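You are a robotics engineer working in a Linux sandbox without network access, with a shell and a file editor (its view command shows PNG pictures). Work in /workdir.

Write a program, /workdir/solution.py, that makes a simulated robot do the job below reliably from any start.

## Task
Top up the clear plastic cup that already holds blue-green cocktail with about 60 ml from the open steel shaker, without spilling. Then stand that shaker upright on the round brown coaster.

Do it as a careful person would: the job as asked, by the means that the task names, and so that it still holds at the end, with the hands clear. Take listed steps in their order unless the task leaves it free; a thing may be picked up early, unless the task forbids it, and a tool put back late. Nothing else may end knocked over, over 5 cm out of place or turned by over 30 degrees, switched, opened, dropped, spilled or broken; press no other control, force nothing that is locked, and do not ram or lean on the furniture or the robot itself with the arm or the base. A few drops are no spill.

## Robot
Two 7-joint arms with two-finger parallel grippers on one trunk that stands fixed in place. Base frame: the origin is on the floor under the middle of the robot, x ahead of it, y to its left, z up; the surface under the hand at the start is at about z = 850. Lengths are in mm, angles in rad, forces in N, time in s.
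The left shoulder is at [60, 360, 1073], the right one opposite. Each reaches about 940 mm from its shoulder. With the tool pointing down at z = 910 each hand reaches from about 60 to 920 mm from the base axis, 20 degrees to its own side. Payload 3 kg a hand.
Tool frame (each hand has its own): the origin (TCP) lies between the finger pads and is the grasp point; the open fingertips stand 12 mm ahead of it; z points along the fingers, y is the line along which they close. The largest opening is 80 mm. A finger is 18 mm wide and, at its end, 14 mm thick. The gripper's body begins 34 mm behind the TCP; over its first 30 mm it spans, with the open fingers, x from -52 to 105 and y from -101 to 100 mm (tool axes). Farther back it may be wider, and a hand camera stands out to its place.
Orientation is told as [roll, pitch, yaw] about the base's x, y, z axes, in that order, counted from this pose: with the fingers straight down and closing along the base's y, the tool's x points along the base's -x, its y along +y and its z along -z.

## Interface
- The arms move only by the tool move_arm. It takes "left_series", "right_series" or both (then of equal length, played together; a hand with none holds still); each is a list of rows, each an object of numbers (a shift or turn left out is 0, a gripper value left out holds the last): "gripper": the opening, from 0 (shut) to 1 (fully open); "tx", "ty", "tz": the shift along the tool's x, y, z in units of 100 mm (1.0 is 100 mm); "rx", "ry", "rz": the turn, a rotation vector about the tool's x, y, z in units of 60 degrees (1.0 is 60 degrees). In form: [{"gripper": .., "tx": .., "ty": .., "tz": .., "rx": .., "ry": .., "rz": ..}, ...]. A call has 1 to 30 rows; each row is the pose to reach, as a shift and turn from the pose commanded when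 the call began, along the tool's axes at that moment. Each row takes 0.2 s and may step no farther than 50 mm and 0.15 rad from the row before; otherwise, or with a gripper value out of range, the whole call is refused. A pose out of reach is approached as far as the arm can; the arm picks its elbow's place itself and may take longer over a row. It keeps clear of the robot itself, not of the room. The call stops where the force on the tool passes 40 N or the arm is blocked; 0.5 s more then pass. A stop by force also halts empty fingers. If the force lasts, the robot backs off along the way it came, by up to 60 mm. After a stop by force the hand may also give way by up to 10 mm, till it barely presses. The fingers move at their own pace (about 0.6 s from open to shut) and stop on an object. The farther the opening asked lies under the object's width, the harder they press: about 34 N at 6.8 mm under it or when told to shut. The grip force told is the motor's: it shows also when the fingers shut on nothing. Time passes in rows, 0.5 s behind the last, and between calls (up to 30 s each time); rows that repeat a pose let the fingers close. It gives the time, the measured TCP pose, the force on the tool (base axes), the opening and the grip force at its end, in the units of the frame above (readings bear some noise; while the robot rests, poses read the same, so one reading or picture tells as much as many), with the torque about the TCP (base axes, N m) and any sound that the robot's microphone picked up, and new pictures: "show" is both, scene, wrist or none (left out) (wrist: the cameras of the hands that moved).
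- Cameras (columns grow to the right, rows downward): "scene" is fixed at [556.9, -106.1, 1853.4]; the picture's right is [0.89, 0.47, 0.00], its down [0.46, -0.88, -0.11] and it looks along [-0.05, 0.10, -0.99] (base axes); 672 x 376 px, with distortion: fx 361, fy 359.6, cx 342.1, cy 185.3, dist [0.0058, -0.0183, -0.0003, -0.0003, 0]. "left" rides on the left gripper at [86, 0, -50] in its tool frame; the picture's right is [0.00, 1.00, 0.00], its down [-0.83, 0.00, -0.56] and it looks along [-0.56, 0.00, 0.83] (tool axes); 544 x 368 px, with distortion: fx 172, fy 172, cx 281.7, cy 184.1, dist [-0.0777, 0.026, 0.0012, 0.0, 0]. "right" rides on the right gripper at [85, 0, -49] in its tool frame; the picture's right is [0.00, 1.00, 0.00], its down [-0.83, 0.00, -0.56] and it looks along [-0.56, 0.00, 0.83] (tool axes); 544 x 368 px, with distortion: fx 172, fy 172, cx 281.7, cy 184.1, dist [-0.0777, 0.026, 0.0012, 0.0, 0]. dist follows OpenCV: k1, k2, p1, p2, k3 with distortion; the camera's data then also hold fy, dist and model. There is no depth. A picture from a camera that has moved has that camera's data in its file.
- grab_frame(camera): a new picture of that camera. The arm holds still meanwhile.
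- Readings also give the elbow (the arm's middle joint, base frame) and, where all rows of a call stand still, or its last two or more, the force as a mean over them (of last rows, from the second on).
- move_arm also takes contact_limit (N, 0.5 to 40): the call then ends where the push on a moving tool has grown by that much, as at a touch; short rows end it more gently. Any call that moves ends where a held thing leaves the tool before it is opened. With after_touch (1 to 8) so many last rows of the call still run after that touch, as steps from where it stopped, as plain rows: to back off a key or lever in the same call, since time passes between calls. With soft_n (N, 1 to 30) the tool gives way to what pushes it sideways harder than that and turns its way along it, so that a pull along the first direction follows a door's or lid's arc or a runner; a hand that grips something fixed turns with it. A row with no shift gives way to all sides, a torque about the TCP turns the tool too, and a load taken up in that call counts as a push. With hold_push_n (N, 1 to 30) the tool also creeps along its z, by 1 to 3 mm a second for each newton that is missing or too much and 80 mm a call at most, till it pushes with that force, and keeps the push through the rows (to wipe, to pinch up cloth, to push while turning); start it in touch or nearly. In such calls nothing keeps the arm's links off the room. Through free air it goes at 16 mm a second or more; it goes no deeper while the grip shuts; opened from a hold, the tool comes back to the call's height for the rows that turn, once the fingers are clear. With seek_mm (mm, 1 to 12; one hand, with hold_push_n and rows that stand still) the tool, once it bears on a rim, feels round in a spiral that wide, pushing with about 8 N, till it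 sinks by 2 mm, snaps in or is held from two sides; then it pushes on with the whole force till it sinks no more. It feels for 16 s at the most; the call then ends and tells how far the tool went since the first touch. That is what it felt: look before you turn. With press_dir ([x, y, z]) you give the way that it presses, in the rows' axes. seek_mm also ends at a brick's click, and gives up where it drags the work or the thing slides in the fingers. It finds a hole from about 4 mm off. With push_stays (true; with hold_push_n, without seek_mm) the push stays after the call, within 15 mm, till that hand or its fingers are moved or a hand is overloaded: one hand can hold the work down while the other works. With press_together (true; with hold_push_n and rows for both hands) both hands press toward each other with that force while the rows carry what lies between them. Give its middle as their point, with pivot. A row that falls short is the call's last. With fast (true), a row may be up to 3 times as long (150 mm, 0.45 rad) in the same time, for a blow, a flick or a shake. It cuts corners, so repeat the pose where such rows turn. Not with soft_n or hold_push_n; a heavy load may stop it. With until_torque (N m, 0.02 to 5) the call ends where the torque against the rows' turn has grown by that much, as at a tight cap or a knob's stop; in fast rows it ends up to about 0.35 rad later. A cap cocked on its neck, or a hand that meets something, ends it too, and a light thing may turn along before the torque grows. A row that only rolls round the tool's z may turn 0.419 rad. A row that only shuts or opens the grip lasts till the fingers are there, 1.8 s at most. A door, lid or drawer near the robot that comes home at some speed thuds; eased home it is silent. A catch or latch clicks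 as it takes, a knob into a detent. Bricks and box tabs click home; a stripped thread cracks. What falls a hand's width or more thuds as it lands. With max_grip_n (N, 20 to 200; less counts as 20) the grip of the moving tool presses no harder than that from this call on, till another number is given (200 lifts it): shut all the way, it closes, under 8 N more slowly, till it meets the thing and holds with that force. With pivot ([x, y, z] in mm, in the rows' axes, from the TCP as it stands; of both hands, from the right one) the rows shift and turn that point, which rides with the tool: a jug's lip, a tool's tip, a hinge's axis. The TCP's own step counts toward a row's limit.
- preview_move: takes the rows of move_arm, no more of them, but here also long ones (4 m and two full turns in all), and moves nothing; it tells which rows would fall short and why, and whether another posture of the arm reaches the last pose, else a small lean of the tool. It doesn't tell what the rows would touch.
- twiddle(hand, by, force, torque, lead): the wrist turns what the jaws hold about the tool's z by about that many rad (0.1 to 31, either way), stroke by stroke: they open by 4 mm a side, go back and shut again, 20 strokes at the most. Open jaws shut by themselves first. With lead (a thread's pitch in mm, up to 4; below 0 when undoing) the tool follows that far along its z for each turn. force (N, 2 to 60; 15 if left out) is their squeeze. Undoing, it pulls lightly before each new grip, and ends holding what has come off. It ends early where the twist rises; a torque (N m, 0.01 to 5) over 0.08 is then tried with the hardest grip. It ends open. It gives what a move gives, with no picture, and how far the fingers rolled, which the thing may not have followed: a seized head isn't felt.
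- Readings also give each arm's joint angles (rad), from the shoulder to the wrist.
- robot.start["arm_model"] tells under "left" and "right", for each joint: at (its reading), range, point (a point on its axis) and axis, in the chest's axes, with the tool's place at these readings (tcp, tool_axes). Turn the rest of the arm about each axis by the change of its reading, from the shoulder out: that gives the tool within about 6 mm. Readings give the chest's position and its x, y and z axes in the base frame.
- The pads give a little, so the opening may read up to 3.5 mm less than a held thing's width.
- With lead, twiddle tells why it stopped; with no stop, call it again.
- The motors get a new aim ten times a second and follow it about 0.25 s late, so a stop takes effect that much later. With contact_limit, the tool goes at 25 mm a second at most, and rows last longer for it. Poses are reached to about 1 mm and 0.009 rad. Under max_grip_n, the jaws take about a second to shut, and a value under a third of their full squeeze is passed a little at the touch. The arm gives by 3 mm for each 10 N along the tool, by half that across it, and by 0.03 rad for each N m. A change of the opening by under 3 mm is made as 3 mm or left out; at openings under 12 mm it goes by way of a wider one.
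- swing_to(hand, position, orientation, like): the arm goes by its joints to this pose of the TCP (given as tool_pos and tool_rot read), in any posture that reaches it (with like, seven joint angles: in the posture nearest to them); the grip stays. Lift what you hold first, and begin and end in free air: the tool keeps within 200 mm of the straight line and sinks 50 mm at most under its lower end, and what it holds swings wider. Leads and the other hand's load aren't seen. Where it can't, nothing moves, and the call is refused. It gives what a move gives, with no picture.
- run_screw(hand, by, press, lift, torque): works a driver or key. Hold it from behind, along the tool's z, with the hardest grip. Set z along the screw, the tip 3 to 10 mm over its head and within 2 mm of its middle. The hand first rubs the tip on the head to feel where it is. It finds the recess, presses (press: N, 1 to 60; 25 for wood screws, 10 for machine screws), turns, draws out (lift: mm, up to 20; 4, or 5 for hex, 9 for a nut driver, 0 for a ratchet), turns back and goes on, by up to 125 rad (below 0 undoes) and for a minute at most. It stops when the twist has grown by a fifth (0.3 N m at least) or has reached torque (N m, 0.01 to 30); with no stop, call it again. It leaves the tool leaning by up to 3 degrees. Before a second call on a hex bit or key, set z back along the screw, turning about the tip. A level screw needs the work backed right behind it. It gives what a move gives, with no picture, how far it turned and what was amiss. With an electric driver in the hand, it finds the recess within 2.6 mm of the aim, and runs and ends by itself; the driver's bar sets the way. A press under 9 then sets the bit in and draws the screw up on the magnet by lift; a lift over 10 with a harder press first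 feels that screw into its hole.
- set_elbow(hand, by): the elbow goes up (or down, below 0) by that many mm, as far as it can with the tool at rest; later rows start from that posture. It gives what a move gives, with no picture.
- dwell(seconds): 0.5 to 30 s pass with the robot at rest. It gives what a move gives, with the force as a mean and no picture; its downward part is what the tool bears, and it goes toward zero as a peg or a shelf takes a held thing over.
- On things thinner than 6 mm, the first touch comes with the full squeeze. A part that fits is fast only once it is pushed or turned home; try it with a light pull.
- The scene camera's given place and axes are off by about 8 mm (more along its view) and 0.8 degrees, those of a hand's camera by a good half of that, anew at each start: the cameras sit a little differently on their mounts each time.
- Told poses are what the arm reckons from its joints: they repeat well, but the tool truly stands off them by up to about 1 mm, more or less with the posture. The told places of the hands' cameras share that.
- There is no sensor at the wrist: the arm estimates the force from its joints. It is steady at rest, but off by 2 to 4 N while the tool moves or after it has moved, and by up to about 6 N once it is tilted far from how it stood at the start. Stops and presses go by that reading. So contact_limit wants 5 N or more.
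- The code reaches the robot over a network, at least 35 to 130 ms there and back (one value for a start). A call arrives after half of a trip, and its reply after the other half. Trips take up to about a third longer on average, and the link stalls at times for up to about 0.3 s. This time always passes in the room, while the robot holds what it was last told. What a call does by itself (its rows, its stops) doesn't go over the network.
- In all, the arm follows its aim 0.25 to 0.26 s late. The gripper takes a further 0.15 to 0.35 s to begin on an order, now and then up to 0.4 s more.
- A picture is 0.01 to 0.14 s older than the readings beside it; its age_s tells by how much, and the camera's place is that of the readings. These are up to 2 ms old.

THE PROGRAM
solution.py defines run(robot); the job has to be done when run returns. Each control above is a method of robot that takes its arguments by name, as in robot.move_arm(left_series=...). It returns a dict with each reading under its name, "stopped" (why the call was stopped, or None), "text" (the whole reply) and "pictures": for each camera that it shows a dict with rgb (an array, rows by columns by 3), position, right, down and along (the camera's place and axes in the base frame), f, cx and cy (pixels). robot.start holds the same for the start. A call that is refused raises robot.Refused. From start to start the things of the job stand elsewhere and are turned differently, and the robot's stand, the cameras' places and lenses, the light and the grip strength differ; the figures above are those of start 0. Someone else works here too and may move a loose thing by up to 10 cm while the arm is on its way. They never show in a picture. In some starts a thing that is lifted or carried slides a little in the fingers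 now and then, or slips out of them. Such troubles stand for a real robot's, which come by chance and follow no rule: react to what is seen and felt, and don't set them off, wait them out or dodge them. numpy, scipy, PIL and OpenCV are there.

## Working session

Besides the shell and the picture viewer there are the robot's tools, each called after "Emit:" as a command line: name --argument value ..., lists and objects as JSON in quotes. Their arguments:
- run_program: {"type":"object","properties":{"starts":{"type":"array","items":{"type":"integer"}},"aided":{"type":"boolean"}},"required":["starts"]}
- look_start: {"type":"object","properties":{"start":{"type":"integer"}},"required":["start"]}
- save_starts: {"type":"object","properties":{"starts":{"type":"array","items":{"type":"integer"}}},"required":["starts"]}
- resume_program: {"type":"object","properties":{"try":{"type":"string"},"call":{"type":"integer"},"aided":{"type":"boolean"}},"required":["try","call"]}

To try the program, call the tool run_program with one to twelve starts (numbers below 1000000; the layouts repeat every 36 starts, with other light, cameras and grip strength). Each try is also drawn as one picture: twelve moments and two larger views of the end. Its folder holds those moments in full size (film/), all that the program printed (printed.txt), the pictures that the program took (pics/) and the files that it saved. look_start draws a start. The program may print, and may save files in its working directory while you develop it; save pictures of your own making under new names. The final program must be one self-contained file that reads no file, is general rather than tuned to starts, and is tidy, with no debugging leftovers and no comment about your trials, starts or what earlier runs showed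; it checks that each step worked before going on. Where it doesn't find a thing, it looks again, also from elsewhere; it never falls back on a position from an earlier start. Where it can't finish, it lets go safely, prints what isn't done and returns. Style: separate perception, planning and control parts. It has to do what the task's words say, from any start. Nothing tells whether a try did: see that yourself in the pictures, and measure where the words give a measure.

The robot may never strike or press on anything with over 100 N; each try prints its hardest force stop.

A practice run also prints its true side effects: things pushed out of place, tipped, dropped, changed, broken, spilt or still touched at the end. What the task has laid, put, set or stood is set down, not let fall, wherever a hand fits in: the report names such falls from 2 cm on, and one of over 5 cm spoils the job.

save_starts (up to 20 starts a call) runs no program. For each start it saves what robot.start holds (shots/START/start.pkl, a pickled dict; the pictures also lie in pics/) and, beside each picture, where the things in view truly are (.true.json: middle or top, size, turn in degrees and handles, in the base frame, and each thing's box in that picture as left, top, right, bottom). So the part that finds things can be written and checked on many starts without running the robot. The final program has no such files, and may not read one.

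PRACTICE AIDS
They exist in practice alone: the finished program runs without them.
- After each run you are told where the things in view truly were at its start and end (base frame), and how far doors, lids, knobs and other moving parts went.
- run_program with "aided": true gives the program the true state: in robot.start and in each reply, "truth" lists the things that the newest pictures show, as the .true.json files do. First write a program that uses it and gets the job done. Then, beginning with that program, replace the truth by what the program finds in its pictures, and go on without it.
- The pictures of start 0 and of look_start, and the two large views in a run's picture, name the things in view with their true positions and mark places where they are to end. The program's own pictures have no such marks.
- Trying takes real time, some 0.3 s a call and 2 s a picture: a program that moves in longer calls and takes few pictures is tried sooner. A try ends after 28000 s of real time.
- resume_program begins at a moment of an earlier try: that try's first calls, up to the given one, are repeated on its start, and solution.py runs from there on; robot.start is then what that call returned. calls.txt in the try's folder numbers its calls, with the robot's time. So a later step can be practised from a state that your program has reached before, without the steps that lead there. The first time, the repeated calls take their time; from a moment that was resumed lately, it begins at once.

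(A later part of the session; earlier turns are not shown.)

```bash
cd /workdir && cat src/c_plan.py
```

```text
# ======================================================================================
# Planning
# ======================================================================================

# Balls that cover the hand and the wrist, in the tool frame: x, y, z, radius, wanted clearance.
HAND_BALLS = np.array(
    [(0, 0, z, 47, 6) for z in (-125, -165, -205, -250)]
    + [(0, y, -125, 33, 8) for y in (-65, 65)]
    + [(0, y, -57, 25, 8) for y in (-80, -40, 0, 40, 80)]
    + [(0, y, -80, 30, 8) for y in (-74, 0, 74)]
    + [(-36, 0, -57, 17, 1), (91, 0, -63, 22, 6), (52, 0, -80, 14, 6)]
    + [(0, y, z, 14, 5) for y in (-48, 48) for z in (0, -22)], float)
LINK_RADII = np.array([65, 65, 62, 62, 62, 62, 62, 45, 42, 45, 60, 55], float)
LINK_CLEARANCE = 8.0
FORE_LINKS = 5  # balls from this one on may come near the arm's own pedestal
ARM_GAP = 25.0  # kept between the two arms
CEILING_Z = 1680.0
MAST = (-160.0, 0.0, 45.0, 2000.0)

PARK = {"right": np.array([400.0, -470.0, 1230.0]), "left": np.array([400.0, 470.0, 1230.0])}
# Heights of the shaker's foot over the counter, to pass beside the cup and over it. They leave room
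# for the shaker to slide down till its tapered wall wedges between the fingers.
LOW_CARRY, HIGH_CARRY = 55.0, 125.0
MAX_TILT = np.radians(92.0)
# The way into a grasp: how far short of it and how far over it the hand is at each station.
FAR_LOOK, NEAR_LOOK, LINED_UP = (90.0, 170.0), (45.0, 40.0), (35.0, 0.0)
WAY_OUT = [LINED_UP, NEAR_LOOK, (60.0, 80.0), (75.0, 125.0), FAR_LOOK]
WAY_IN = WAY_OUT[::-1] + [(0.0, 0.0)]
SEARCH_PLACES = ((620.0, -220.0), (620.0, 220.0), (850.0, -150.0), (850.0, 250.0), (500.0, -480.0), (500.0, 500.0))
RELAY_PLACE = (620.0, 0.0)  # both hands reach well round here

SEEK_STEP, FLOW_STEP = 2.0, 0.9  # degrees of tilt between two pictures, before and while it flows
ROW_STEP = 0.2  # the same pace, for each row of a move
ML_PER_DEGREE = 9.4  # what the shaker gives off in a steady stream
AFTERFLOW_S = 0.65  # the stream runs on for this long after the picture on which it is stopped
ROW_SECONDS = 0.2


class Arm:
    """Kinematics of one arm; every method works on many postures at once."""

    def __init__(self, start, hand):
        model = start["arm_model"][hand]
        chest, chest_axes = np.array(start["chest position"]), np.array(start["chest axes"])
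        self.hand = hand
        self.zero = np.array(model["at"])
        self.low, self.high = np.array(model["range"]).T
        self.points = np.array(model["point"]) @ chest_axes + chest
        self.axes = unit(np.array(model["axis"]) @ chest_axes)
        self.tcp = np.array(model["tcp"]) @ chest_axes + chest
        self.tool = (np.array(model["tool_axes"]) @ chest_axes).T
        self.skews = np.cross(np.eye(3), self.axes[:, None, :])
        self.shoulder = self.points[1]
        self.forearm_sign = np.sign(self.axes[4] @ (self.points[4] - self.points[3]))
        self.inward = -np.sign(self.shoulder[1])
        self.shunned = np.empty((0, 7))
        self.rest = self.pursue(self.zero[None], PARK[hand][None], TOOL_DOWN[None], 40)[0][0]

    def forward(self, joints):
        """TCP, tool axes, and the points and directions of the joints' axes."""
        count = len(joints)
        rot, shift = np.tile(np.eye(3), (count, 1, 1)), np.zeros((count, 3))
        points, axes = np.empty((count, 7, 3)), np.empty((count, 7, 3))
        for i, skew in enumerate(self.skews):
            points[:, i], axes[:, i] = rot @ self.points[i] + shift, rot @ self.axes[i]
            angle = (joints[:, i] - self.zero[i])[:, None, None]
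            rot = rot @ (np.eye(3) + np.sin(angle) * skew + (1 - np.cos(angle)) * (skew @ skew))
            shift = points[:, i] - rot @ self.points[i]
        return rot @ self.tcp + shift, rot @ self.tool, points, axes

    def pursue(self, joints, tcp, tool, rounds):
        """Go for poses with the least joint motion, as the robot does. Also tells which arrived."""
        lever = 300.0
        for done in range(rounds + 1):
            at, now, points, axes = self.forward(joints)
            twist = np.cross(now, tool, axis=1).sum(axis=2) / 2
            cosine = ((now * tool).sum(axis=(1, 2)) - 1) / 2
            sine = np.linalg.norm(twist, axis=1) + 1e-9
            error = np.hstack([(tcp - at) / lever, twist * (np.arctan2(sine, cosine) / sine)[:, None]])
            if done == rounds:
                return joints, np.linalg.norm(error, axis=1) < 0.006
            columns = np.concatenate([np.cross(axes, at[:, None] - points) / lever, axes], axis=2)
            gram = columns.transpose(0, 2, 1) @ columns + 1e-3 * np.eye(6)
            step = (columns @ np.linalg.solve(gram, error[..., None]))[..., 0]
            step /= np.maximum(1.0, np.abs(step).max(axis=1, keepdims=True) / 0.5)
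            joints = np.clip(joints + step, self.low, self.high)

    def postures(self, tcp, tool, seeds):
        """Various postures for each pose: the index of the pose, and the joint angles."""
        index = np.repeat(np.arange(len(tcp)), seeds)
        middle, spread = (self.low + self.high) / 2, (self.high - self.low) / 2
        spread = spread * [0.55, 0.6, 0.6, 0.6, 0.95, 0.7, 0.7]
        guesses = middle + spread * np.random.default_rng(0).uniform(-1, 1, (len(index), 7))
        joints, arrived = self.pursue(guesses, tcp[index], tool[index], 30)
        arrived &= self.slack(joints) > 0.1
        return index[arrived], joints[arrived]

    def shun(self, joints):
        """Keep later plans away from a posture that the robot would not take."""
        if joints is not self.rest:
            self.shunned = np.vstack([self.shunned, joints])

    def slack(self, joints):
        return np.minimum(joints - self.low, self.high - joints).min(axis=1)

    def balls(self, joints, grip=None):
        """Centres, radii and wanted clearances of balls that cover the arm and what it holds."""
        tcp, tool, points, axes = self.forward(joints)
        shoulder, upper, elbow, wrist = (points[:, i] for i in (1, 2, 3, 4))
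        along, across = axes[:, 4] * self.forearm_sign, axes[:, 5] * self.inward
        links = [(shoulder + upper) / 2, upper, elbow + 45 * axes[:, 3], elbow - 45 * axes[:, 3]]
        links += [wrist - back * along + aside * across for back, aside in
                  ((384, 0), (320, 0), (260, 0), (190, 50), (130, 80), (65, 90), (0, 78), (0, 0))]
        hand = HAND_BALLS
        if grip is not None:
            wall = grip.outline()
            hand = np.vstack([hand, np.hstack([wall, np.tile([2.0, 2.0], (len(wall), 1))])])
        centres = tcp[:, None] + hand[:, :3] @ tool.transpose(0, 2, 1)
        return (np.concatenate([np.stack(links, axis=1), centres], axis=1),
                np.r_[LINK_RADII, hand[:, 3]],
                np.r_[np.full(len(links), LINK_CLEARANCE), hand[:, 4]])

    def body(self, postures, grip=None):
        """Centres and radii of balls that cover the arm in all of some postures."""
        centres, radii, _ = self.balls(np.atleast_2d(postures), grip)
        return centres.reshape(-1, 3), np.tile(radii, len(centres))


def gap_to_post(centres, post):
    """Distance of points from an upright cylinder given as x, y, radius, top."""
    x, y, radius, top = post
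    aside = np.hypot(centres[..., 0] - x, centres[..., 1] - y) - radius
    over = centres[..., 2] - top
    return np.hypot(np.maximum(aside, 0), np.maximum(over, 0)) + np.minimum(np.maximum(aside, over), 0)


def cup_posts(cup):
    """The cup, and the carriage that it stands on."""
    return [(cup[0], cup[1], CUP_RIM_R, CUP_RIM_Z), (cup[0], cup[1], 80.0, TABLE_Z + 14.0)]


def shaker_posts(shaker):
    return [(shaker[0], shaker[1], SHAKER_RIM_R + 2.0, shaker[2] + SHAKER_HEIGHT)]


class Room:
    """What one arm has to keep clear of: the counter, things on it, and the other arm."""

    def __init__(self, arm, posts, rival):
        self.arm, self.posts, self.rival = arm, list(posts) + [MAST], rival

    def adding(self, posts):
        return Room(self.arm, self.posts[:-1] + list(posts), self.rival)

    def clearance(self, joints, grip=None):
        """The least gap beyond the wanted clearance, for each posture."""
        centres, radii, wanted = self.arm.balls(joints, grip)
        gaps = np.minimum(CEILING_Z - centres[..., 2], 1e3)
        for post in self.posts:
            gaps = np.minimum(gaps, gap_to_post(centres, post))
        pedestal = (*self.arm.shoulder[:2], 95.0, self.arm.shoulder[2] + 75.0)
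        gaps[:, FORE_LINKS:] = np.minimum(gaps[:, FORE_LINKS:], gap_to_post(centres[:, FORE_LINKS:], pedestal))
        places, sizes = self.rival
        squares = (centres ** 2).sum(-1)[..., None] - 2 * centres @ places.T + (places ** 2).sum(-1)
        gaps = np.minimum(gaps, (np.sqrt(np.maximum(squares, 0)) - sizes).min(axis=-1) - ARM_GAP)
        gaps = gaps - radii - wanted
        # The hand's height over the counter is set by the paths themselves; it only may not touch.
        over = centres[..., 2] - TABLE_Z - radii
        links = len(LINK_RADII)
        gaps[:, :links] = np.minimum(gaps[:, :links], over[:, :links] - LINK_CLEARANCE)
        return np.where(over[:, links:].min(axis=1) < -4.0, -np.inf, gaps.min(axis=1))

    def follow(self, joints, path, grip=None, leeway=0.0):
        """Play paths (TCP and tool axes by candidate and step): last postures, and costs.

        The cost is infinite where the arm would touch something or not get there, and grows near
        obstacles, the joints' ends and postures in which the joints have to race.
        """
        tcp, tool = path
        joints, cost = joints.copy(), np.zeros(len(joints))
        for step in range(tcp.shape[1]):
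            live = np.flatnonzero(np.isfinite(cost))
            if not len(live):
                break
            at, now = self.arm.forward(joints[live])[:2]
            length = (np.linalg.norm(tcp[live, step] - at, axis=1) / 300
                      + np.linalg.norm(tool[live, step] - now, axis=(1, 2)) / 1.4 + 0.02)
            reached, arrived = self.arm.pursue(joints[live], tcp[live, step], tool[live, step], 4)
            race = np.abs(reached - joints[live]).max(axis=1) / length
            slack, gap = self.arm.slack(reached), self.clearance(reached, grip)
            strain = (np.maximum(0, 1 - slack / 0.4) ** 2 + np.maximum(0, 1 - gap / 20) ** 2
                      + np.maximum(0, race / 4 - 0.4) ** 2)
            strain[~arrived | (slack < 0.04) | (gap < -leeway) | (race > 7)] = np.inf
            joints[live], cost[live] = reached, np.maximum(cost[live], strain)
        return joints, cost

    def swing_cost(self, begin, ends, grip=None):
        """Cost of going by the joints from one posture to each of some others."""
        shares = np.linspace(0, 1, 13)
        joints = (begin + shares[:, None, None] * (ends - begin)).reshape(-1, 7)
        gap = self.clearance(joints, grip).reshape(len(shares), -1)[1:].min(axis=0)
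        tcp = self.arm.forward(joints)[0].reshape(len(shares), -1, 3)
        line = tcp[0] + shares[:, None, None] * (tcp[-1] - tcp[0])
        stray = np.linalg.norm(tcp - line, axis=-1).max(axis=0)
        sink = np.minimum(tcp[0, :, 2], tcp[-1, :, 2]) - tcp[..., 2].min(axis=0)
        cost = 0.02 * np.abs(ends - begin).sum(axis=1) + np.maximum(0, 1 - gap / 40) ** 2
        shunned = (np.abs(ends[:, None] - self.arm.shunned).max(axis=-1) < 0.4).any(axis=-1)
        return np.where((gap > 5) & (stray < 190) & (sink < 45) & ~shunned, cost, np.inf)


# ---- Paths: each gives the TCP and the tool axes, by candidate and step ----

def single(path):
    """The path of the first candidate."""
    return path[0][0], path[1][0]


def approach_path(foot, azimuth, stations):
    """Poses at stations (short of, over) on the way into a grasp of the shaker standing at foot."""
    tcp, tool = Grip().upright_pose(foot, azimuth)
    short, over = np.array(stations, float).T
    tcp = tcp[:, None] - short[:, None] * heading(azimuth)[:, None] + over[:, None] * UP
    return tcp, np.repeat(tool[:, None], len(short), axis=1)


def carry_path(grip, foot, azimuth, goal, goal_azimuth, height, steps=12):
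    """The upright shaker goes up to the height of travel, across, and to its goal."""
    shares = np.r_[np.linspace(0, 1, steps + 1), 1.0]
    feet = foot[:, None] + shares[:, None] * (goal - foot)[:, None]
    feet[:, :-1, 2] = TABLE_Z + height[:, None]
    return grip.upright_pose(feet, azimuth[:, None] + shares * wrap(goal_azimuth - azimuth)[:, None])


def pour_path(grip, cup, azimuth, aside, tilts):
    """The shaker leans by tilts toward azimuth + aside, with its lip coming over the cup."""
    tilts = np.asarray(tilts, float)
    way = heading(azimuth + aside)[:, None]
    lean = turn(np.cross(UP, way) * tilts[:, None])
    tool = lean @ side_axes(azimuth, GRASP_PITCH)[:, None]
    axis, outward = tool @ grip.axis, (lean @ way[..., None])[..., 0]
    lip = tool @ grip.rim + SHAKER_RIM_R * unit(np.cross(axis, np.cross(outward, axis)))
    degrees = np.degrees(tilts)
    before = np.interp(degrees, [0, 20, 45, 55], [70, 52, 12, 4])
    over = np.interp(degrees, [0, 20, 45, 55, 65, 75, 85], [101, 88, 48, 36, 27, 20, 14])
    tcp = on_level(cup, CUP_RIM_Z) - before[:, None] * way + over[:, None] * UP - lip
    lowest = ((tcp[..., 2, None] + tool[..., 2, :] @ HAND_BALLS[:, :3].T) - HAND_BALLS[:, 3]).min(axis=-1)
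    tcp[..., 2] += np.maximum(0.0, TABLE_Z + 12.0 - lowest)
    return tcp, tool


def pour_start(grip, cup, azimuth, aside):
    """Where the shaker's foot is before it begins to lean."""
    tcp, tool = pour_path(grip, cup, azimuth, aside, [0.0])
    return tcp[:, 0] + tool[:, 0] @ grip.stand


def timed_poses(pose, path, stride, twist):
    """Poses from one pose on through a path, no more than stride and twist apart, easing in and out."""
    tcp = np.vstack([pose[0], path[0]])
    tool = np.concatenate([pose[1][None], np.reshape(path[1], (-1, 3, 3))])
    turns = rotvec_of(tool[:-1].transpose(0, 2, 1) @ tool[1:])
    rows = np.maximum(np.linalg.norm(np.diff(tcp, axis=0), axis=1) / stride, np.linalg.norm(turns, axis=1) / twist)
    clock = np.r_[0.0, np.cumsum(rows + 1e-6)]
    paces = np.ones(int(np.ceil(clock[-1])))
    if len(paces) > 2:
        paces = np.r_[0.5, paces, 0.5]
    place = np.interp(np.cumsum(paces) / paces.sum() * clock[-1], clock, np.arange(len(clock)))
    leg = np.minimum(place.astype(int), len(turns) - 1)
    share = (place - leg)[:, None]
    return tcp[leg] + share * (tcp[leg + 1] - tcp[leg]), tool[leg] @ turn(share * turns[leg])


def tilt_still_to_go(readings):
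    """By how many degrees the shaker is to tilt on before it is taken back.

    The readings are times and amounts in the cup, from the last one before the stream began.
    """
    times, amounts = np.transpose(readings[-3:])
    flow = np.ptp(amounts) / np.ptp(times) if len(times) > 1 else 0.0
    return max(0.0, POUR_ML - amounts[-1] - AFTERFLOW_S * flow) / ML_PER_DEGREE


# ---- Search: options are grown step by step, and the best ones kept ----

class Options(dict):
    """Named arrays with one row for each way of doing the steps planned so far."""

    def __len__(self):
        return len(self["cost"])

    def rows(self, index):
        return Options({name: column[index] for name, column in self.items()})

    def branch(self, **choices):
        """Every row with every combination of the choices."""
        grid = np.meshgrid(np.arange(len(self)), *choices.values(), indexing="ij")
        grown = self.rows(grid[0].ravel())
        grown.update({name: column.ravel() for name, column in zip(choices, grid[1:])})
        return grown

    def best(self, count=None, per=None, each=1):
        """The feasible rows, cheapest first; at most `each` for one value of the columns `per`."""
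        order = np.argsort(self["cost"])
        order = order[np.isfinite(self["cost"][order])]
        if per:
            taken, kept = {}, []
            for row in order:
                key = tuple(round(float(self[name][row]), 3) for name in per)
                taken[key] = taken.get(key, 0) + 1
                if taken[key] <= each:
                    kept.append(row)
            order = np.array(kept, int)
        return self.rows(order[:count])

    def follow(self, room, path, grip=None):
        self["joints"], cost = room.follow(self["joints"], path, grip)
        self["cost"] = self["cost"] + cost

    def carry(self, room, grip, goal, azimuth, height, steps):
        """Go on by carrying the shaker to a goal. Lifting it from where it is needs no check."""
        tcp, tool = carry_path(grip, self["foot"], self["azimuth"], goal, azimuth, height, steps)
        self.follow(room, (tcp[:, 1:], tool[:, 1:]), grip)
        self["cost"] += 0.25 * (height > LOW_CARRY) + 0.05 * np.abs(wrap(azimuth - self["azimuth"]))
        self["foot"], self["azimuth"] = goal, azimuth


def holding_options(joints, foot, azimuth):
    """The one option of an arm that already holds the shaker."""
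    return Options(joints=joints[None], foot=foot[None], azimuth=np.array([azimuth]), cost=np.zeros(1))


def plan_grasps(room, foot):
    """Ways to swing from rest to the shaker and take it."""
    arm = room.arm
    azimuths = bearing(arm.shoulder, foot) + np.radians(np.arange(-120, 121, 10))
    tcp, tool = approach_path(foot, azimuths, [FAR_LOOK])
    index, postures = arm.postures(tcp[:, 0], tool[:, 0], 40)
    options = Options(joints=postures, entry=postures, grasp=azimuths[index], azimuth=azimuths[index],
                      foot=np.tile(foot, (len(index), 1)), cost=np.zeros(len(index)))
    options.follow(room, approach_path(foot, options["grasp"], WAY_IN + [(0.0, LOW_CARRY)]))
    options = options.best()
    if not len(options):
        return options
    options["cost"] += room.adding(shaker_posts(foot)).swing_cost(arm.rest, options["entry"])
    options["elbow"] = np.round(options["joints"][:, [0, 4]] @ [1.0, 0.01] * 2)
    return options.best(per=("grasp", "elbow")).best(48, per=("grasp",), each=4)


def plan_pours(room, options, grip, cup, watcher_shoulder):
    """Ways to go on by carrying the shaker to the cup and leaning it toward the watching arm."""
    azimuths = bearing(room.arm.shoulder, cup) + np.radians(np.arange(-90, 91, 15))
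    options = options.branch(pour=azimuths, aside=np.radians([-90, -75, -60, -45, 45, 60, 75, 90]),
                             to_cup=[LOW_CARRY, HIGH_CARRY])
    away = np.abs(wrap(options["pour"] + options["aside"] - bearing(cup, watcher_shoulder)))
    options["cost"] += 0.3 * np.maximum(0, away - 1.2) + 0.3 * np.abs(np.abs(options["aside"]) - 1.25)
    options = options.rows((away < np.radians(125)) & (np.abs(wrap(options["pour"] - options["azimuth"])) < 2.2))
    options.carry(room, grip, pour_start(grip, cup, options["pour"], options["aside"]), options["pour"],
                  options["to_cup"], 8)
    options = options.best(900)
    options["upright"] = options["joints"]
    tilts = np.linspace(0, MAX_TILT, 10)[1:]
    options.follow(room, pour_path(grip, cup, options["pour"], options["aside"], tilts), grip)
    options["joints"] = options["upright"]
    return options.best()


def plan_placings(room, options, grip, spot):
    """Ways to go on by standing the shaker on the spot, letting go and drawing back."""
    azimuths = bearing(room.arm.shoulder, spot) + np.radians(np.arange(-100, 101, 10))
    options = options.branch(place=azimuths, to_spot=[LOW_CARRY, HIGH_CARRY])
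    options.carry(room, grip, np.tile(spot, (len(options), 1)), options["place"], options["to_spot"], 12)
    options = options.best(300)
    options["placed"] = options["joints"]
    options.follow(room, approach_path(spot, options["place"], WAY_OUT))
    return options.best()


def postures_along(arm, joints, path):
    """The postures of an arm at the steps of one path."""
    postures = [joints]
    for tcp, tool in zip(*path):
        postures.append(arm.pursue(postures[-1][None], tcp[None], tool[None], 6)[0][0])
    return np.array(postures)


@dataclass
class Subject:
    """What a camera is to look at: a target, points that should show, and from where to look."""

    target: np.ndarray
    sights: np.ndarray
    side: float
    ranges: tuple
    dips: tuple


@dataclass
class Lookout:
    """Where a free hand watches from, and the posture and pose over it by which it comes and goes."""

    entry: np.ndarray
    above: tuple
    post: tuple


def plan_lookout(room, mount, subject, blockers):
    """A pose from which the camera (mount: its place and axes in the tool frame) sees the subject, or None."""
    stances = ((12, 1), (24, 1), (40, 1), (65, -1), (85, -1))  # the fingers' dip; camera on top or beneath
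    options = Options(cost=np.zeros(1)).branch(
        off_side=np.radians(np.arange(-80, 81, 16)), range=subject.ranges, dip=np.radians(subject.dips),
        stance=np.arange(len(stances)), squint=np.radians([-25, 0, 25]))
    side, dip = subject.side + options["off_side"], options["dip"][:, None]
    tools = [side_axes(side + np.pi + options["squint"], np.radians(pitch)) * [roll, roll, 1] for pitch, roll in stances]
    tool = options["tool"] = np.array(tools)[options["stance"], np.arange(len(options))]
    eyes = subject.target + options["range"][:, None] * (heading(side) * np.cos(dip) + UP * np.sin(dip))
    options["tcp"] = eyes - tool @ mount[0]
    options["above"] = options["tcp"] + 110.0 * UP + 40.0 * heading(side)
    right, down, along = np.moveaxis((subject.sights - eyes[:, None]) @ tool @ mount[1].T, -1, 0)
    fingers = np.where(np.abs(right) < 0.28 * along, 0.6, 0.25)
    shown = (np.abs(right) < 1.25 * along) & (down > -0.95 * along) & (down < fingers * along)
    shown &= ~np.array([sight_blocked(eye, subject.sights, *blockers) for eye in eyes])
    missed = 1.0 - shown.mean(axis=1)
    options["cost"] = (3 * missed + options["range"] / 250 + 0.3 * np.abs(options["squint"])
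                       + 0.15 * options["off_side"] ** 2)
    candidates = options.rows(missed < 0.55).best()
    for first in range(0, len(candidates), 400):
        options = candidates.rows(slice(first, first + 400))
        index, postures = room.arm.postures(options["above"], options["tool"], 5)
        options = options.rows(index)
        options["joints"] = options["entry"] = postures
        shares = np.linspace(0, 1, 4)[:, None]
        tcp = options["above"][:, None] + shares * (options["tcp"] - options["above"])[:, None]
        options.follow(room, (tcp, np.repeat(options["tool"][:, None], len(shares), axis=1)))
        options = options.best(200)
        if len(options):
            options["cost"] += room.swing_cost(room.arm.rest, options["entry"])
            best = options.best(1)
            if len(best):
                return Lookout(best["entry"][0], (best["above"][0], best["tool"][0]), (best["tcp"][0], best["tool"][0]))
    return None


def plan_watched_pour(room, watcher, mount, holding, grip, cup, coaster):
    """A way to pour, if possible one that leads on to the coaster, and a lookout for the watching arm."""
    arm = room.arm
    pours = plan_pours(room, holding, grip, cup, watcher.shoulder).best(40, per=("pour", "aside"), each=2)
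    for options in (plan_placings(room, pours, grip, coaster), pours):
        options = options.best(6, per=("pour", "aside"))
        for plan in map(options.rows, np.arange(len(options))[:, None]):
            tcp, tool = single(pour_path(grip, cup, plan["pour"], plan["aside"], np.radians([20, 45, 70, 90])))
            postures = postures_along(arm, plan["upright"][0], (tcp, tool))
            mouths = [tcp[i] + circle(grip.rim, SHAKER_RIM_R, 6, grip.axis) @ tool[i].T for i in (1, 2)]
            target = on_level(cup, 880.0)
            subject = Subject(target, np.vstack([circle(target, 30.0, 16)] + mouths),
                              plan["pour"][0] + plan["aside"][0], (190.0, 230.0, 280.0, 330.0), (54, 59))
            lookout = plan_lookout(Room(watcher, cup_posts(cup), arm.body(postures, grip)), mount, subject,
                                   arm.body(postures[-2:]))
            if lookout:
                return plan, lookout
    return None, None


@dataclass
class Course:
    """A way to take the shaker, and how many of the steps after that this hand cannot do."""

    hand: str
    plan: Options
    left_over: int


def plan_course(arms, mounts, foot, cup, coaster, pouring):
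    """The grasp from which one hand gets farthest with what is still to do, or None."""
    courses = []
    for hand, arm in arms.items():
        rival = arms[other(hand)]
        room = Room(arm, cup_posts(cup), rival.body(rival.rest))
        grasps = plan_grasps(room, foot)
        if not grasps:
            continue
        if pouring:
            plan, _ = plan_watched_pour(room, rival, mounts[rival.hand], grasps, Grip(), cup, coaster)
        else:
            plan = plan_placings(room, grasps, Grip(), coaster)
        left_over = int("place" not in plan) if plan else 1 + pouring
        courses.append(Course(hand, (plan or grasps).best(1), left_over))
    return min(courses, key=lambda course: (course.left_over, course.plan["cost"][0]), default=None)
```

```bash
cd /workdir && cat src/d_ctl.py
```

```text
# ======================================================================================
# Control
# ======================================================================================

OPEN_GAP = 79.3
GRASPED_GAP = (72.5, 78.0)  # the fingers' opening right after a good grasp
LOST_GAP = 66.0
GAP_PER_MM = 0.125  # the opening grows by this as the tapered shaker slides down
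NEAR_ENOUGH_ML = 8.0  # a second pour gives more than twice what is missing then
ON_COASTER = 13.0  # within this of the middle, the whole foot stands on the coaster
MAX_STEPS = 24


class Rig:
    """The robot: its latest readings, its moves, its pictures and what it holds."""

    def __init__(self, robot):
        self.robot = robot
        self.state = dict(robot.start)
        self.arms = {hand: Arm(robot.start, hand) for hand in HANDS}
        self.holder, self.grip, self.grasped_gap = None, Grip(), 0.0
        self.mount_errors = {hand: [] for hand in HANDS}
        self.mounts, self.scene_shift = {}, None
        for hand in HANDS:
            self.view(hand, robot.start["pictures"][hand])

    def call(self, control, **arguments):
        try:
            reply = getattr(self.robot, control)(**arguments)
        except self.robot.Refused as refusal:
            raise Trouble(f"{control} was refused ({refusal})") from None
        self.state.update(reply)
        return reply

    # ---- Readings and pictures ----

    def pose(self, hand):
        return np.array(self.state[hand + "_tool_pos"], float), axes_from_angles(self.state[hand + "_tool_rot"])

    def joints(self, hand):
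        return np.array(self.state[hand + "_joint angles"], float)

    def gap(self, hand):
        return self.state[hand + "_finger_gap"]

    def is_open(self, hand):
        return self.gap(hand) > OPEN_GAP and self.state[hand + "_finger_force"] < 5.0

    def is_at(self, hand, tcp, tool):
        at, now = self.pose(hand)
        return np.linalg.norm(at - tcp) < 8.0 and np.linalg.norm(rotvec_of(now.T @ tool)) < 0.06

    def body(self, hand):
        return self.arms[hand].body(self.joints(hand), self.grip if hand == self.holder else None)

    def holding(self, hand, grip):
        """The hand's present state, as the one option to plan on from."""
        tcp, tool = self.pose(hand)
        return holding_options(self.joints(hand), tcp + tool @ grip.stand, np.arctan2(tool[1, 2], tool[0, 2]))

    def held_outline(self):
        tcp, tool = self.pose(self.holder)
        return tcp + self.grip.outline() @ tool.T

    def view(self, camera, picture):
        """A view from a picture of now; a hand's camera is set right by the pads that it shows."""
        bodies = [self.arms[hand].body(self.joints(hand)) for hand in HANDS]
        blockers = tuple(np.concatenate(part) for part in zip(*bodies))
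        if camera == "scene":
            if self.scene_shift is None:
                return View(picture, blockers=blockers, error=0.03)
            return View(picture, self.scene_shift, blockers=blockers, error=0.018)
        tcp, tool = self.pose(camera)
        errors = self.mount_errors[camera]
        if self.is_open(camera) and len(errors) < 5:
            error = mount_error(picture, tcp, tool)
            errors += [] if error is None else [error]
        *shift, roll = np.median(errors or [np.zeros(4)], axis=0)
        view = View(picture, tool @ shift, roll, blockers, 0.02)
        self.mounts[camera] = ((view.position - tcp) @ tool, view.axes @ tool)
        return view

    def look(self, camera):
        return self.view(camera, self.call("grab_frame", camera=camera)["pictures"][camera])

    # ---- Moves ----

    def send(self, hand, tcp, tool, **limits):
        """Play poses as the rows of one call. Tells what went amiss, if anything."""
        at, now = self.pose(hand)
        steps = np.hstack([(tcp - at) @ now / 100, rotvec_of(now.T @ tool) / (np.pi / 3)])
        rows = [dict(zip(("tx", "ty", "tz", "rx", "ry", "rz"), map(float, step))) for step in steps]
        stopped = self.call("move_arm", **{hand + "_series": rows}, **limits)["stopped"]
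        return self.feel_slip() or stopped or (None if self.is_at(hand, tcp[-1], tool[-1]) else "the arm fell short")

    def play(self, hand, path, speed, spin, **limits):
        """Go through the poses of a path, at up to speed (mm/s) and spin (rad/s). Tells what went amiss."""
        tcp, tool = timed_poses(self.pose(hand), path, speed * ROW_SECONDS, spin * ROW_SECONDS)
        for first in range(0, len(tcp), 30):
            amiss = self.send(hand, tcp[first:first + 30], tool[first:first + 30], **limits)
            if amiss:
                return amiss
        return None

    def move(self, hand, path, speed=150.0, spin=0.5):
        amiss = self.play(hand, path, speed, spin)
        if amiss:
            raise Trouble(f"{amiss} ({hand} hand)")

    def swing(self, hand, joints):
        tcp, tool = single(self.arms[hand].forward(joints[None]))
        try:
            stopped = self.call("swing_to", hand=hand, position=tcp.tolist(), like=joints.tolist(),
                                orientation=angles_from_axes(tool).tolist())["stopped"]
            if stopped or not self.is_at(hand, tcp, tool):
                raise Trouble(f"the {hand} arm did not finish its swing")
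        except Trouble:
            self.arms[hand].shun(joints)
            raise

    # ---- Fingers ----

    def grasp(self, hand):
        self.call("move_arm", **{hand + "_series": [{"gripper": 0.0}] * 3})
        if not GRASPED_GAP[0] < self.gap(hand) < GRASPED_GAP[1]:
            raise Trouble("the fingers did not get a good hold of the shaker")
        self.holder, self.grip, self.grasped_gap = hand, Grip(), self.gap(hand)

    def open(self, hand):
        self.call("move_arm", **{hand + "_series": [{"gripper": 1.0}] * 4})
        if hand == self.holder:
            self.holder = None

    def feel_slip(self):
        """Tell from the fingers' opening whether the shaker has slid down or is gone."""
        if self.holder is None:
            return None
        gap = self.gap(self.holder)
        if gap < LOST_GAP:
            self.holder = None
            return "the shaker slipped out of the fingers"
        rise = (self.grasped_gap - gap) / GAP_PER_MM
        if rise < min(self.grip.rise, 0.0) - 8.0:
            self.grip = replace(self.grip, rise=rise)
            return "the shaker slid down in the fingers"
        return None


@dataclass
class Drink:
    """The level in the cup: as it was found, and now."""

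    first: float
    level: float

    @property
    def added(self):
        return cup_volume(self.first, self.level)


class Pour:
    """One visit to the cup: one hand tilts the shaker, the other's camera follows it and the level."""

    def __init__(self, rig, plan, cup, drink):
        self.rig, self.hand, self.plan, self.cup, self.drink = rig, rig.holder, plan, cup, drink

    def path(self, degrees):
        return single(pour_path(self.rig.grip, self.cup, self.plan["pour"], self.plan["aside"], np.radians(degrees)))

    def path_to(self, degrees):
        now = np.degrees(np.arccos(min(1.0, self.rig.pose(self.hand)[1][2] @ UP_IN_HAND)))
        return self.path(np.linspace(now, degrees, 2 + int(abs(degrees - now) / 8))[1:])

    def read(self, tilted=True):
        """Take a picture; from it, renew the level and how the shaker sits in the hand."""
        rig = self.rig
        view = rig.look(other(self.hand))
        if tilted:
            fit = fit_grip(view, *rig.pose(self.hand), rig.grip)
            if fit.share > 0.3 and np.linalg.norm(Grip(*fit.values).rim - rig.grip.rim) > 2.0:
                rig.grip = Grip(*fit.values)
        fit = fit_drink(view, on_level(self.cup, self.drink.level), (0.01, 0.01, 30.0), (8.0, 4.0, 2.0, 2.0),
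                        rig.held_outline() if rig.holder else None)
        if fit.share < 0.08:
            raise Trouble("the level in the cup cannot be read")
        self.drink.level = fit.values[2]

    def stream(self, tilt, step):
        """Tilt on by steps till enough is on its way. Gives the last tilt, or None if the shaker ran dry."""
        rig, begun, readings = self.rig, self.drink.added, []
        while tilt + step < np.degrees(MAX_TILT):
            tilt += step
            rig.move(self.hand, self.path_to(tilt), speed=80.0, spin=0.3)
            self.read()
            readings.append((rig.state["time"], self.drink.added))
            if self.drink.added < begun + 3.0:
                readings = readings[-1:]
            else:
                step = FLOW_STEP
                rest = tilt_still_to_go(readings)
                if rest < step:
                    tilts = tilt + ROW_STEP * np.arange(1, round(rest / ROW_STEP) + 1)
                    rig.send(self.hand, *self.path(np.r_[tilts, tilt - 5.0, tilt - 10.0, tilt - 14.0]))
                    return tilt
            if not rig.grip.sound:
                raise Trouble("the shaker has shifted too far in the fingers")
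        return None

    def run(self):
        """Pour what is missing, and end upright whatever happens. Tells whether the shaker ran dry."""
        tilt, step = 58.0, SEEK_STEP
        try:
            for degrees in (35.0, 50.0, tilt):
                self.rig.move(self.hand, self.path_to(degrees), speed=80.0, spin=0.35)
                self.read()
            while tilt is not None and self.drink.added < POUR_ML - NEAR_ENOUGH_ML:
                tilt = self.stream(tilt, step)
                if tilt is not None:
                    self.rig.call("dwell", seconds=0.6)
                    self.read()
                    tilt, step = tilt - FLOW_STEP, FLOW_STEP
        finally:
            for _ in range(3):
                if not self.rig.play(self.hand, self.path_to(0.0), 80.0, 0.4):
                    break
            self.read(tilted=False)
        return tilt is None


class Job:
    """The whole job. Each step is planned from how things are, so a setback only costs a new try."""

    def __init__(self, robot):
        self.rig = Rig(robot)
        self.seen = {}
        self.spots = []
        self.drink = None
        self.dry = self.placed = False
        self.ways_out = {}

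    # ---- What is known ----

    def place(self, name):
        return self.seen[name].place

    def shaker_foot(self):
        shaker = self.place("shaker")
        raised = "coaster" in self.seen and apart(shaker, self.place("coaster")) < COASTER_R
        return on_level(shaker, COASTER_Z if raised else TABLE_Z)

    def poured(self):
        return self.dry or (self.drink is not None and self.drink.added >= POUR_ML - NEAR_ENOUGH_ML)

    def room(self, hand, around_shaker=True):
        posts = cup_posts(self.place("cup")) if "cup" in self.seen else []
        if around_shaker and self.rig.holder is None and "shaker" in self.seen:
            posts += shaker_posts(self.shaker_foot())
        return Room(self.rig.arms[hand], posts, self.rig.body(other(hand)))

    # ---- Looking ----

    def locate(self, name, views):
        """Tell whether the views show a thing. An earlier, closer sighting is kept if they agree with it."""
        known, shaker = self.seen.get(name), None
        if name == "coaster" and known:
            shaker = self.rig.held_outline() if self.rig.holder else (
                shaker_outline(self.shaker_foot()) if "shaker" in self.seen else None)
        found = find_disc(views, DISCS[name], known and known.place, shaker)
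        if found and (not known or found.doubt < 1.5 * known.doubt or apart(found.place, known.place) > found.doubt):
            self.seen[name] = found
        return found is not None

    def watch(self, hand, lookout):
        self.rig.swing(hand, lookout.entry)
        self.ways_out[hand] = lookout.above
        self.rig.move(hand, lookout.post)
        return self.rig.look(hand)

    def look_at(self, hand, target, radius, ranges, dips):
        """A view of a place from a free hand, which stays there; None if the hand has no way there."""
        rig = self.rig
        self.park(hand)
        centres, radii = rig.body(other(hand))
        if rig.holder or "shaker" in self.seen:
            wall = rig.held_outline() if rig.holder else shaker_outline(self.shaker_foot())
            centres, radii = np.vstack([centres, wall.reshape(4, -1, 3).mean(axis=1)]), np.r_[radii, [38.0] * 4]
        subject = Subject(target, circle(target, radius, 12), bearing(target, rig.arms[hand].shoulder), ranges, dips)
        lookout = plan_lookout(self.room(hand), rig.mounts[hand], subject, (centres, radii))
        return lookout and self.watch(hand, lookout)

    def survey(self):
        """Find the three things, from more places if the first pictures do not show them all."""
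        rig = self.rig
        views = [rig.look(camera) for camera in ("scene",) + HANDS]
        self.spots = plain_spots(views)
        missing = [name for name in DISCS if not self.locate(name, views)]
        for target in SEARCH_PLACES:
            if not missing and all(rig.mount_errors.values()):
                break
            hand = "right" if target[1] < 0 else "left"
            view = self.look_at(hand, on_level(target, TABLE_Z), 100.0, (450.0, 520.0), (60, 70))
            views = [rig.look("scene")] + ([view] if view else [])
            missing = [name for name in missing if not self.locate(name, views)]
            self.park(hand)
        if missing:
            raise Trouble("not found: " + ", ".join(missing))
        if self.drink is None:
            self.inspect_cup()
            self.true_up_scene()

    def inspect_cup(self):
        """Look into the cup from above, for its exact place and the level of the drink."""
        cup = self.place("cup")
        for hand in sorted(HANDS, key=lambda hand: apart(cup, self.rig.arms[hand].shoulder)):
            view = self.look_at(hand, cup, 30.0, (260.0, 320.0), (72, 80))
            self.park(hand)
            if view and self.locate("cup", [view]):
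                fit = fit_drink(view, self.place("cup"), (30.0, 30.0, 5.0), (5.0, 3.0, 2.0, 2.0))
                if fit.share > 0.3:
                    self.seen["cup"] = Sighting(fit.values, view.doubt(fit.values))
                    self.drink = Drink(fit.values[2], fit.values[2])
                    return
        raise Trouble("no clear look into the cup")

    def true_up_scene(self):
        """Set the scene camera right by the cup, which is known from close by, and look anew with it."""
        found = find_disc([self.rig.look("scene")], DISCS["cup"])
        if found and found.fitted and apart(found.place, self.place("cup")) < 1.5 * found.doubt:
            self.rig.scene_shift = on_level(self.place("cup") - found.place, 0.0)
            view = self.rig.look("scene")
            for name in ("shaker", "coaster"):
                self.locate(name, [view])

    # ---- Free hands ----

    def let_go(self, hand):
        """Open the fingers, and note the way back out from round the shaker."""
        self.rig.open(hand)
        now = self.rig.holding(hand, Grip())
        self.ways_out[hand] = single(approach_path(now["foot"][0], now["azimuth"], WAY_OUT))

    def draw_back(self, hand):
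        if hand in self.ways_out:
            self.rig.move(hand, self.ways_out.pop(hand), speed=100.0)

    def park(self, hand):
        """Bring a free hand to rest, beside the work."""
        rig, rest = self.rig, self.rig.arms[hand].rest
        if not rig.is_open(hand):
            self.let_go(hand)
        self.draw_back(hand)
        if rig.is_at(hand, PARK[hand], TOOL_DOWN):
            return
        for _ in range(4):
            if np.isfinite(self.room(hand).swing_cost(rig.joints(hand), rest[None])[0]):
                break
            tcp, tool = rig.pose(hand)
            rig.play(hand, (tcp + 60.0 * unit(UP + 0.7 * unit(PARK[hand] - tcp)), tool), 150.0, 0.5)
        rig.swing(hand, rest)

    # ---- Taking the shaker ----

    def plan_course(self, foot):
        return plan_course(self.rig.arms, self.rig.mounts, foot, self.place("cup"), self.place("coaster"),
                           not self.poured())

    def sight_shaker(self, view):
        """Tell whether a close view shows the shaker standing upright, and note just where."""
        if not self.locate("shaker", [view]):
            return False
        mouth = self.shaker_foot() + SHAKER_HEIGHT * UP
        fit = fit_disc(view, DISCS["shaker"], mouth, 8.0, z_spread=5.0)
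        self.seen["shaker"] = Sighting(fit.values, view.doubt(mouth))
        return fit.share > 0.5 and abs(fit.values[2] - mouth[2]) < 10.0

    def take(self):
        rig, foot = self.rig, self.shaker_foot()
        course = self.plan_course(foot)
        if course is None:
            raise Trouble("neither hand can get at the shaker")
        hand, azimuth = course.hand, course.plan["grasp"]

        def way(*stations):
            return single(approach_path(foot, azimuth, stations))

        rig.swing(hand, course.plan["entry"][0])
        for station, leeway in ((FAR_LOOK, 35.0), (NEAR_LOOK, 10.0)):
            self.ways_out[hand] = way(FAR_LOOK)
            rig.move(hand, way(station))
            if not self.sight_shaker(rig.look(hand)) or apart(self.place("shaker"), foot) > leeway:
                raise Trouble("the shaker does not stand where it was seen")
            foot = self.shaker_foot()
            rest_of_way = approach_path(foot, azimuth, WAY_IN[WAY_IN.index(station) + 1:])
            if not np.isfinite(self.room(hand, False).follow(rig.joints(hand)[None], rest_of_way, leeway=3.0)[1][0]):
                raise Trouble("the way to the shaker is not clear")
        self.ways_out[hand] = way(*WAY_OUT)
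        rig.move(hand, way(LINED_UP), speed=80.0)
        rig.move(hand, way((0.0, 0.0)), speed=25.0)
        rig.grasp(hand)
        del self.ways_out[hand]
        self.spots.insert(0, foot)

    # ---- With the shaker in hand ----

    def holding(self):
        return self.rig.holding(self.rig.holder, self.rig.grip)

    def carry(self, goal, azimuth, height):
        """Lift the shaker, carry it upright and lower it; after each of these the fingers tell of a slip."""
        rig, now = self.rig, self.holding()
        tcp, tool = single(carry_path(rig.grip, now["foot"], now["azimuth"], goal[None], azimuth, height))
        for part in (slice(0, 1), slice(1, -1), slice(-1, None)):
            rig.move(rig.holder, (tcp[part], tool[part]), speed=100.0, spin=0.45)

    def pour(self):
        rig, hand = self.rig, self.rig.holder
        watcher = other(hand)
        self.locate("cup", [rig.look("scene")])
        cup = on_level(self.place("cup"), self.drink.level)
        plan, lookout = plan_watched_pour(self.room(hand), rig.arms[watcher], rig.mounts[watcher],
                                          self.holding(), rig.grip, cup, self.place("coaster"))
        if not plan or not rig.grip.sound:
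            return self.put_aside()
        self.carry(pour_start(rig.grip, cup, plan["pour"], plan["aside"])[0], plan["pour"], plan["to_cup"])
        view = self.watch(watcher, lookout)
        reach = 4.0 + 0.7 * self.seen["cup"].doubt
        fit = fit_drink(view, cup, (30.0, 30.0, 0.01), (reach, reach / 2, 3.0, 2.0, 2.0))
        if fit.share < 0.2 or apart(fit.values, cup) > 25.0:
            self.locate("cup", [view])
            raise Trouble("the cup is not where it was seen")
        self.seen["cup"] = Sighting(fit.values, view.doubt(cup))
        self.dry = Pour(rig, plan, fit.values, self.drink).run()

    def plan_placing(self, spot):
        """The best way to stand the held shaker on a spot, or None."""
        options = plan_placings(self.room(self.rig.holder), self.holding(), self.rig.grip, spot)
        return options.rows([0]) if len(options) else None

    def set_down(self, spot, azimuth):
        """Lower the shaker till it stands, let go and draw back."""
        rig, hand = self.rig, self.rig.holder
        rig.move(hand, rig.grip.upright_pose(spot + 12.0 * UP, azimuth), speed=40.0)
        tcp, tool = rig.grip.upright_pose(spot, azimuth)
        for _ in range(3):
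            rig.play(hand, (on_level(tcp, spot[2] + GRASP_HEIGHT - 6.0), tool), 8.0, 0.1, contact_limit=8.0)
            if rig.holder is None or self.holding()["foot"][0, 2] < spot[2] + 3.0:
                break
        rig.open(hand)
        self.seen["shaker"] = Sighting(spot, 15.0)
        # The open fingers pass the tapered wall only low down.
        self.ways_out[hand] = single(approach_path(spot, azimuth[None], WAY_OUT[1:]))
        rig.move(hand, (on_level(rig.pose(hand)[0], spot[2] + GRASP_HEIGHT), tool), speed=40.0)
        rig.move(hand, (rig.pose(hand)[0] - LINED_UP[0] * heading(azimuth), tool), speed=30.0)
        self.draw_back(hand)

    def put_aside(self):
        """Stand the shaker on a plain spot, if possible one from which a new grasp leads on."""
        here = self.holding()["foot"][0]
        spots = [spot for spot in self.spots if apart(spot, self.place("coaster")) > 110.0]
        spots.sort(key=lambda spot: apart(spot, here) + apart(spot, RELAY_PLACE))
        choices = []
        for spot in spots:
            plan = self.plan_placing(spot)
            if plan:
                course = self.plan_course(spot)
                choices.append((course.left_over if course else np.inf, spot, plan))
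                if choices[-1][0] == 0 or len(choices) == 6:
                    break
        if not choices:
            raise Trouble("no free spot to put the shaker down")
        _, spot, plan = min(choices, key=lambda choice: choice[0])
        self.carry(spot + LOW_CARRY * UP, plan["place"], plan["to_spot"])
        self.set_down(spot, plan["place"][0])

    def put_on_coaster(self):
        rig, hand = self.rig, self.rig.holder
        watcher = other(hand)
        self.locate("coaster", [rig.look("scene"), rig.look(watcher)])
        aim = self.place("coaster")
        plan = self.plan_placing(aim)
        if not plan:
            return self.put_aside()
        self.carry(on_level(aim, TABLE_Z + LOW_CARRY), plan["place"], plan["to_spot"])
        view = self.look_at(watcher, aim, COASTER_R, (300.0, 380.0, 460.0, 560.0), (38, 50))
        view = view or rig.look(watcher)
        if not self.locate("coaster", [view, rig.look("scene")]) or apart(self.place("coaster"), aim) > 35.0:
            raise Trouble("the coaster is not where it was seen")
        self.set_down(self.place("coaster"), plan["place"][0])
        views = [rig.look(hand), rig.look(watcher)]
        if not self.sight_shaker(views[0]) or not self.locate("coaster", views):
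            raise Trouble("the shaker is not seen standing on the coaster")
        if apart(self.place("shaker"), self.place("coaster")) > ON_COASTER:
            raise Trouble("the shaker stands off the coaster's middle")
        self.placed = True

    # ---- The whole ----

    def park_free_hands(self):
        for hand in sorted(HANDS, key=self.rig.is_open, reverse=True):
            if hand != self.rig.holder:
                self.park(hand)

    def advance(self, setbacks):
        self.park_free_hands()
        if self.rig.holder is None:
            self.survey()
            self.take()
        elif setbacks >= 3:
            self.put_aside()
        elif not self.poured():
            self.pour()
        else:
            self.put_on_coaster()

    def wind_up(self):
        """Leave the shaker standing and the hands clear."""
        for step in (self.park_free_hands, self.put_aside, self.put_down_here):
            try:
                if step == self.park_free_hands or self.rig.holder:
                    step()
                    self.park_free_hands()
            except Trouble as trouble:
                print(f"While winding up: {trouble}.")

    def put_down_here(self):
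        now = self.holding()
        self.set_down(on_level(now["foot"][0], TABLE_Z), now["azimuth"][0])

    def run(self):
        setbacks = 0
        for _ in range(MAX_STEPS):
            try:
                self.advance(setbacks)
                setbacks = 0
            except Trouble as trouble:
                print(f"Setback: {trouble}.")
                setbacks += 1
            if self.placed or setbacks > 5:
                break
        self.wind_up()
        added = self.drink.added if self.drink else 0.0
        print(f"Poured about {added:.0f} ml.")
        if abs(added - POUR_ML) > 1.5 * NEAR_ENOUGH_ML:
            print(f"Not done: the cup did not get the {POUR_ML:.0f} ml asked for.")
        if not self.placed:
            print("Not done: the shaker does not stand on the coaster.")


def run(robot):
    Job(robot).run()
```

```bash
cd /workdir && ls runs | tail -30 && cat dev/lv.py && cat dev/g6.py && for d in runs/013_*; do echo $d; cat $d/printed.txt | tail -5; done
```

```text
009_start8
009_start9
010_start11
010_start15
010_start17
010_start21
010_start31
010_start5
011_start0
011_start11
011_start18
011_start20
012_start11
012_start19
012_start20
012_start22
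012_start23
012_start24
012_start25
012_start26
012_start27
012_start28
012_start29
012_start35
013_start15
013_start20
013_start30
013_start32
013_start33
013_start34
# re-read the pours of logged runs with the present gauge
import os; os.environ['OMP_NUM_THREADS']='1'
import sys; sys.path.insert(0,'/workdir/dev')
from g1 import *
def series(r):
    first=None; cup=None; out=[]; g=Grip(); insp=None
    for i,n,kw,o,rig,views in replay(r):
        h=[h for h in HANDS if not rig.is_open(h)]
        if insp is None and i>6:
            for c,v in views.items():
                f=c!='scene' and find_disc([v],DISCS['cup'])
                if f and f.doubt<8: insp=fit_drink(v,f.place,(30,30,5.),(5,3,2,2)).values
        if not h: continue
        h=h[0]; w=other(h); tcp,tool=rig.pose(h); tilt=np.degrees(np.arccos(min(1,(tool@UP_IN_HAND)[2])))
        if w in views and apart(views[w].position,insp)<260 and apart(tcp,insp)<200:
            v=views[w]
            if cup is None: cup=fit_drink(v,insp,(30,30,.01),(8,4,3,2,2)).values; lev=insp[2]
            rig.holder=h
            if tilt>20:
                f=fit_grip(v,tcp,tool,g)
                if f.share>.3: g=Grip(*f.values)
            rig.grip=g
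            f=fit_drink(v,on_level(cup,lev),(.01,.01,30),(8,4,2,2),rig.held_outline()); lev=f.values[2]
            out.append((i,rig.state['time'],tilt,cup_volume(insp[2],lev),f.share))
    return insp,np.array(out)
if __name__=='__main__':
  for r in sys.argv[1:]:
    insp,o=series(r); k=max(0,np.argmax(o[:,3]>2)-2)
    print(r,'first',insp[2].round(1),'min share',o[:,4].min().round(2),' '.join(f'{t-o[k,1]:.1f}s/{a:.1f}°:{v:.1f}' for _,t,a,v,s in o[k:]))
import os; os.environ['OMP_NUM_THREADS']='1'
import sys; sys.path.insert(0,'/workdir/dev')
from g1 import *
def geo(v):
    g=Grip(*v[:3]); d=v[3]*AHEAD_IN_HAND; return g.foot+d,g.axis
def fit4(view,tcp,tool,v,sp):
    image=1.0-np.minimum(view.colours()[0],0.8)
    def mouth(x):
        f,a=geo(x); return tcp+circle(f+140*a,MOUTH_R,90,a)@tool.T
    sc=view.focal[0]/np.linalg.norm(tcp-view.position)
    return fit_outline(view,image,mouth,v,np.array(sp),(18*sc,8*sc,3.,2.),.15)
def one(r):
    S=[(6,2,.1,.001),(6,2,.1,3.),(6,2,.03,3.)]; V=[None]*3; E=[[] for _ in S]; g0=None
    for i,n,kw,o,rig,views in replay(r):
        h=[h for h in HANDS if not rig.is_open(h)]
        if not h:
            if g0: break
            continue
        h=h[0]
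        if g0 is None: g0=rig.gap(h); V=[np.zeros(4) for _ in S]
        rise=(g0-rig.gap(h))/.125
        for v in V:
            if rise<min(v[0],0)-8: v[0]=rise
        tcp,tool=rig.pose(h)
        if other(h) in views and (tool@UP_IN_HAND)[2]<.9:
            t=thing(o,'shaker tin'); c=(np.array(t['centre'])-tcp)@tool
            for k,sp in enumerate(S):
                f=fit4(views[other(h)],tcp,tool,V[k],sp)
                if f.share>.3: V[k]=f.values
                ft,a=geo(V[k]); E[k].append(np.r_[ft+70*a-c,np.degrees(V[k][2]),np.degrees(np.arccos((tool@a)[2]))-t['tilt']])
    return r+' '+' | '.join(str(np.mean(e[-3:],0).round(1)) for e in E)
if __name__=='__main__':
    from multiprocessing import Pool
    with Pool(2) as p:
        for r in p.imap(one,sys.argv[1:]): print(r,flush=True)
runs/013_start15
runs/013_start20
runs/013_start30
runs/013_start32
runs/013_start33
runs/013_start34
```

```bash
cd /workdir && ls runs/013_start15 && python3 dev/lv.py 013_start15 013_start20 013_start30 013_start32 013_start33 013_start34 2>&1 | tail -20
```

```text
calls.txt
film
film.png
log.pkl
notes.txt
pics
printed.txt
solution.py
013_start15 first 864.4 min share 0.33 0.0s/69.8°:-0.6 1.0s/72.1°:0.5 2.0s/74.2°:12.1 3.0s/74.8°:25.9 4.0s/75.7°:34.8 5.0s/76.8°:45.0 8.5s/62.9°:58.5 12.6s/0.3°:59.6
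013_start20 first 863.8 min share 0.29 0.0s/57.8°:0.8 1.0s/60.2°:1.9 2.0s/61.7°:2.0 3.0s/64.1°:1.9 4.0s/66.0°:1.3 5.0s/68.4°:2.0 6.0s/69.5°:1.1 7.1s/72.3°:1.9 8.1s/74.2°:2.1 9.1s/75.8°:2.1 10.1s/78.1°:5.5 11.3s/79.0°:20.5 12.2s/79.4°:26.8 13.2s/81.0°:35.3 14.2s/81.5°:43.7 15.2s/82.6°:51.9 18.4s/68.8°:58.9 22.8s/0.2°:61.3
013_start30 first 864.6 min share 0.34 0.0s/73.9°:-0.5 0.9s/76.0°:-1.4 1.8s/77.9°:2.7 2.7s/80.4°:16.5 3.6s/80.5°:32.2 4.6s/81.8°:42.7 7.9s/68.0°:55.8 12.0s/0.3°:57.4
013_start32 first 864.0 min share 0.32 0.0s/74.0°:0.8 1.0s/76.1°:-0.4 2.0s/78.0°:10.1 2.9s/78.9°:22.4 3.9s/79.8°:33.9 4.9s/80.8°:43.4 5.8s/81.2°:52.9 8.6s/67.8°:56.7 12.8s/0.1°:57.2
013_start33 first 864.6 min share 0.33 0.0s/72.0°:0.3 0.9s/74.1°:0.8 1.8s/75.7°:11.0 2.7s/77.1°:22.6 3.6s/78.0°:34.9 4.5s/78.3°:44.2 7.8s/65.1°:57.0 11.9s/0.1°:58.3
013_start34 first 864.0 min share 0.37 0.0s/71.9°:1.2 0.9s/74.1°:0.5 2.0s/76.1°:14.4 3.0s/76.8°:26.6 4.1s/78.1°:39.2 5.1s/78.7°:48.1 8.4s/64.6°:55.2 12.5s/0.3°:55.8
```

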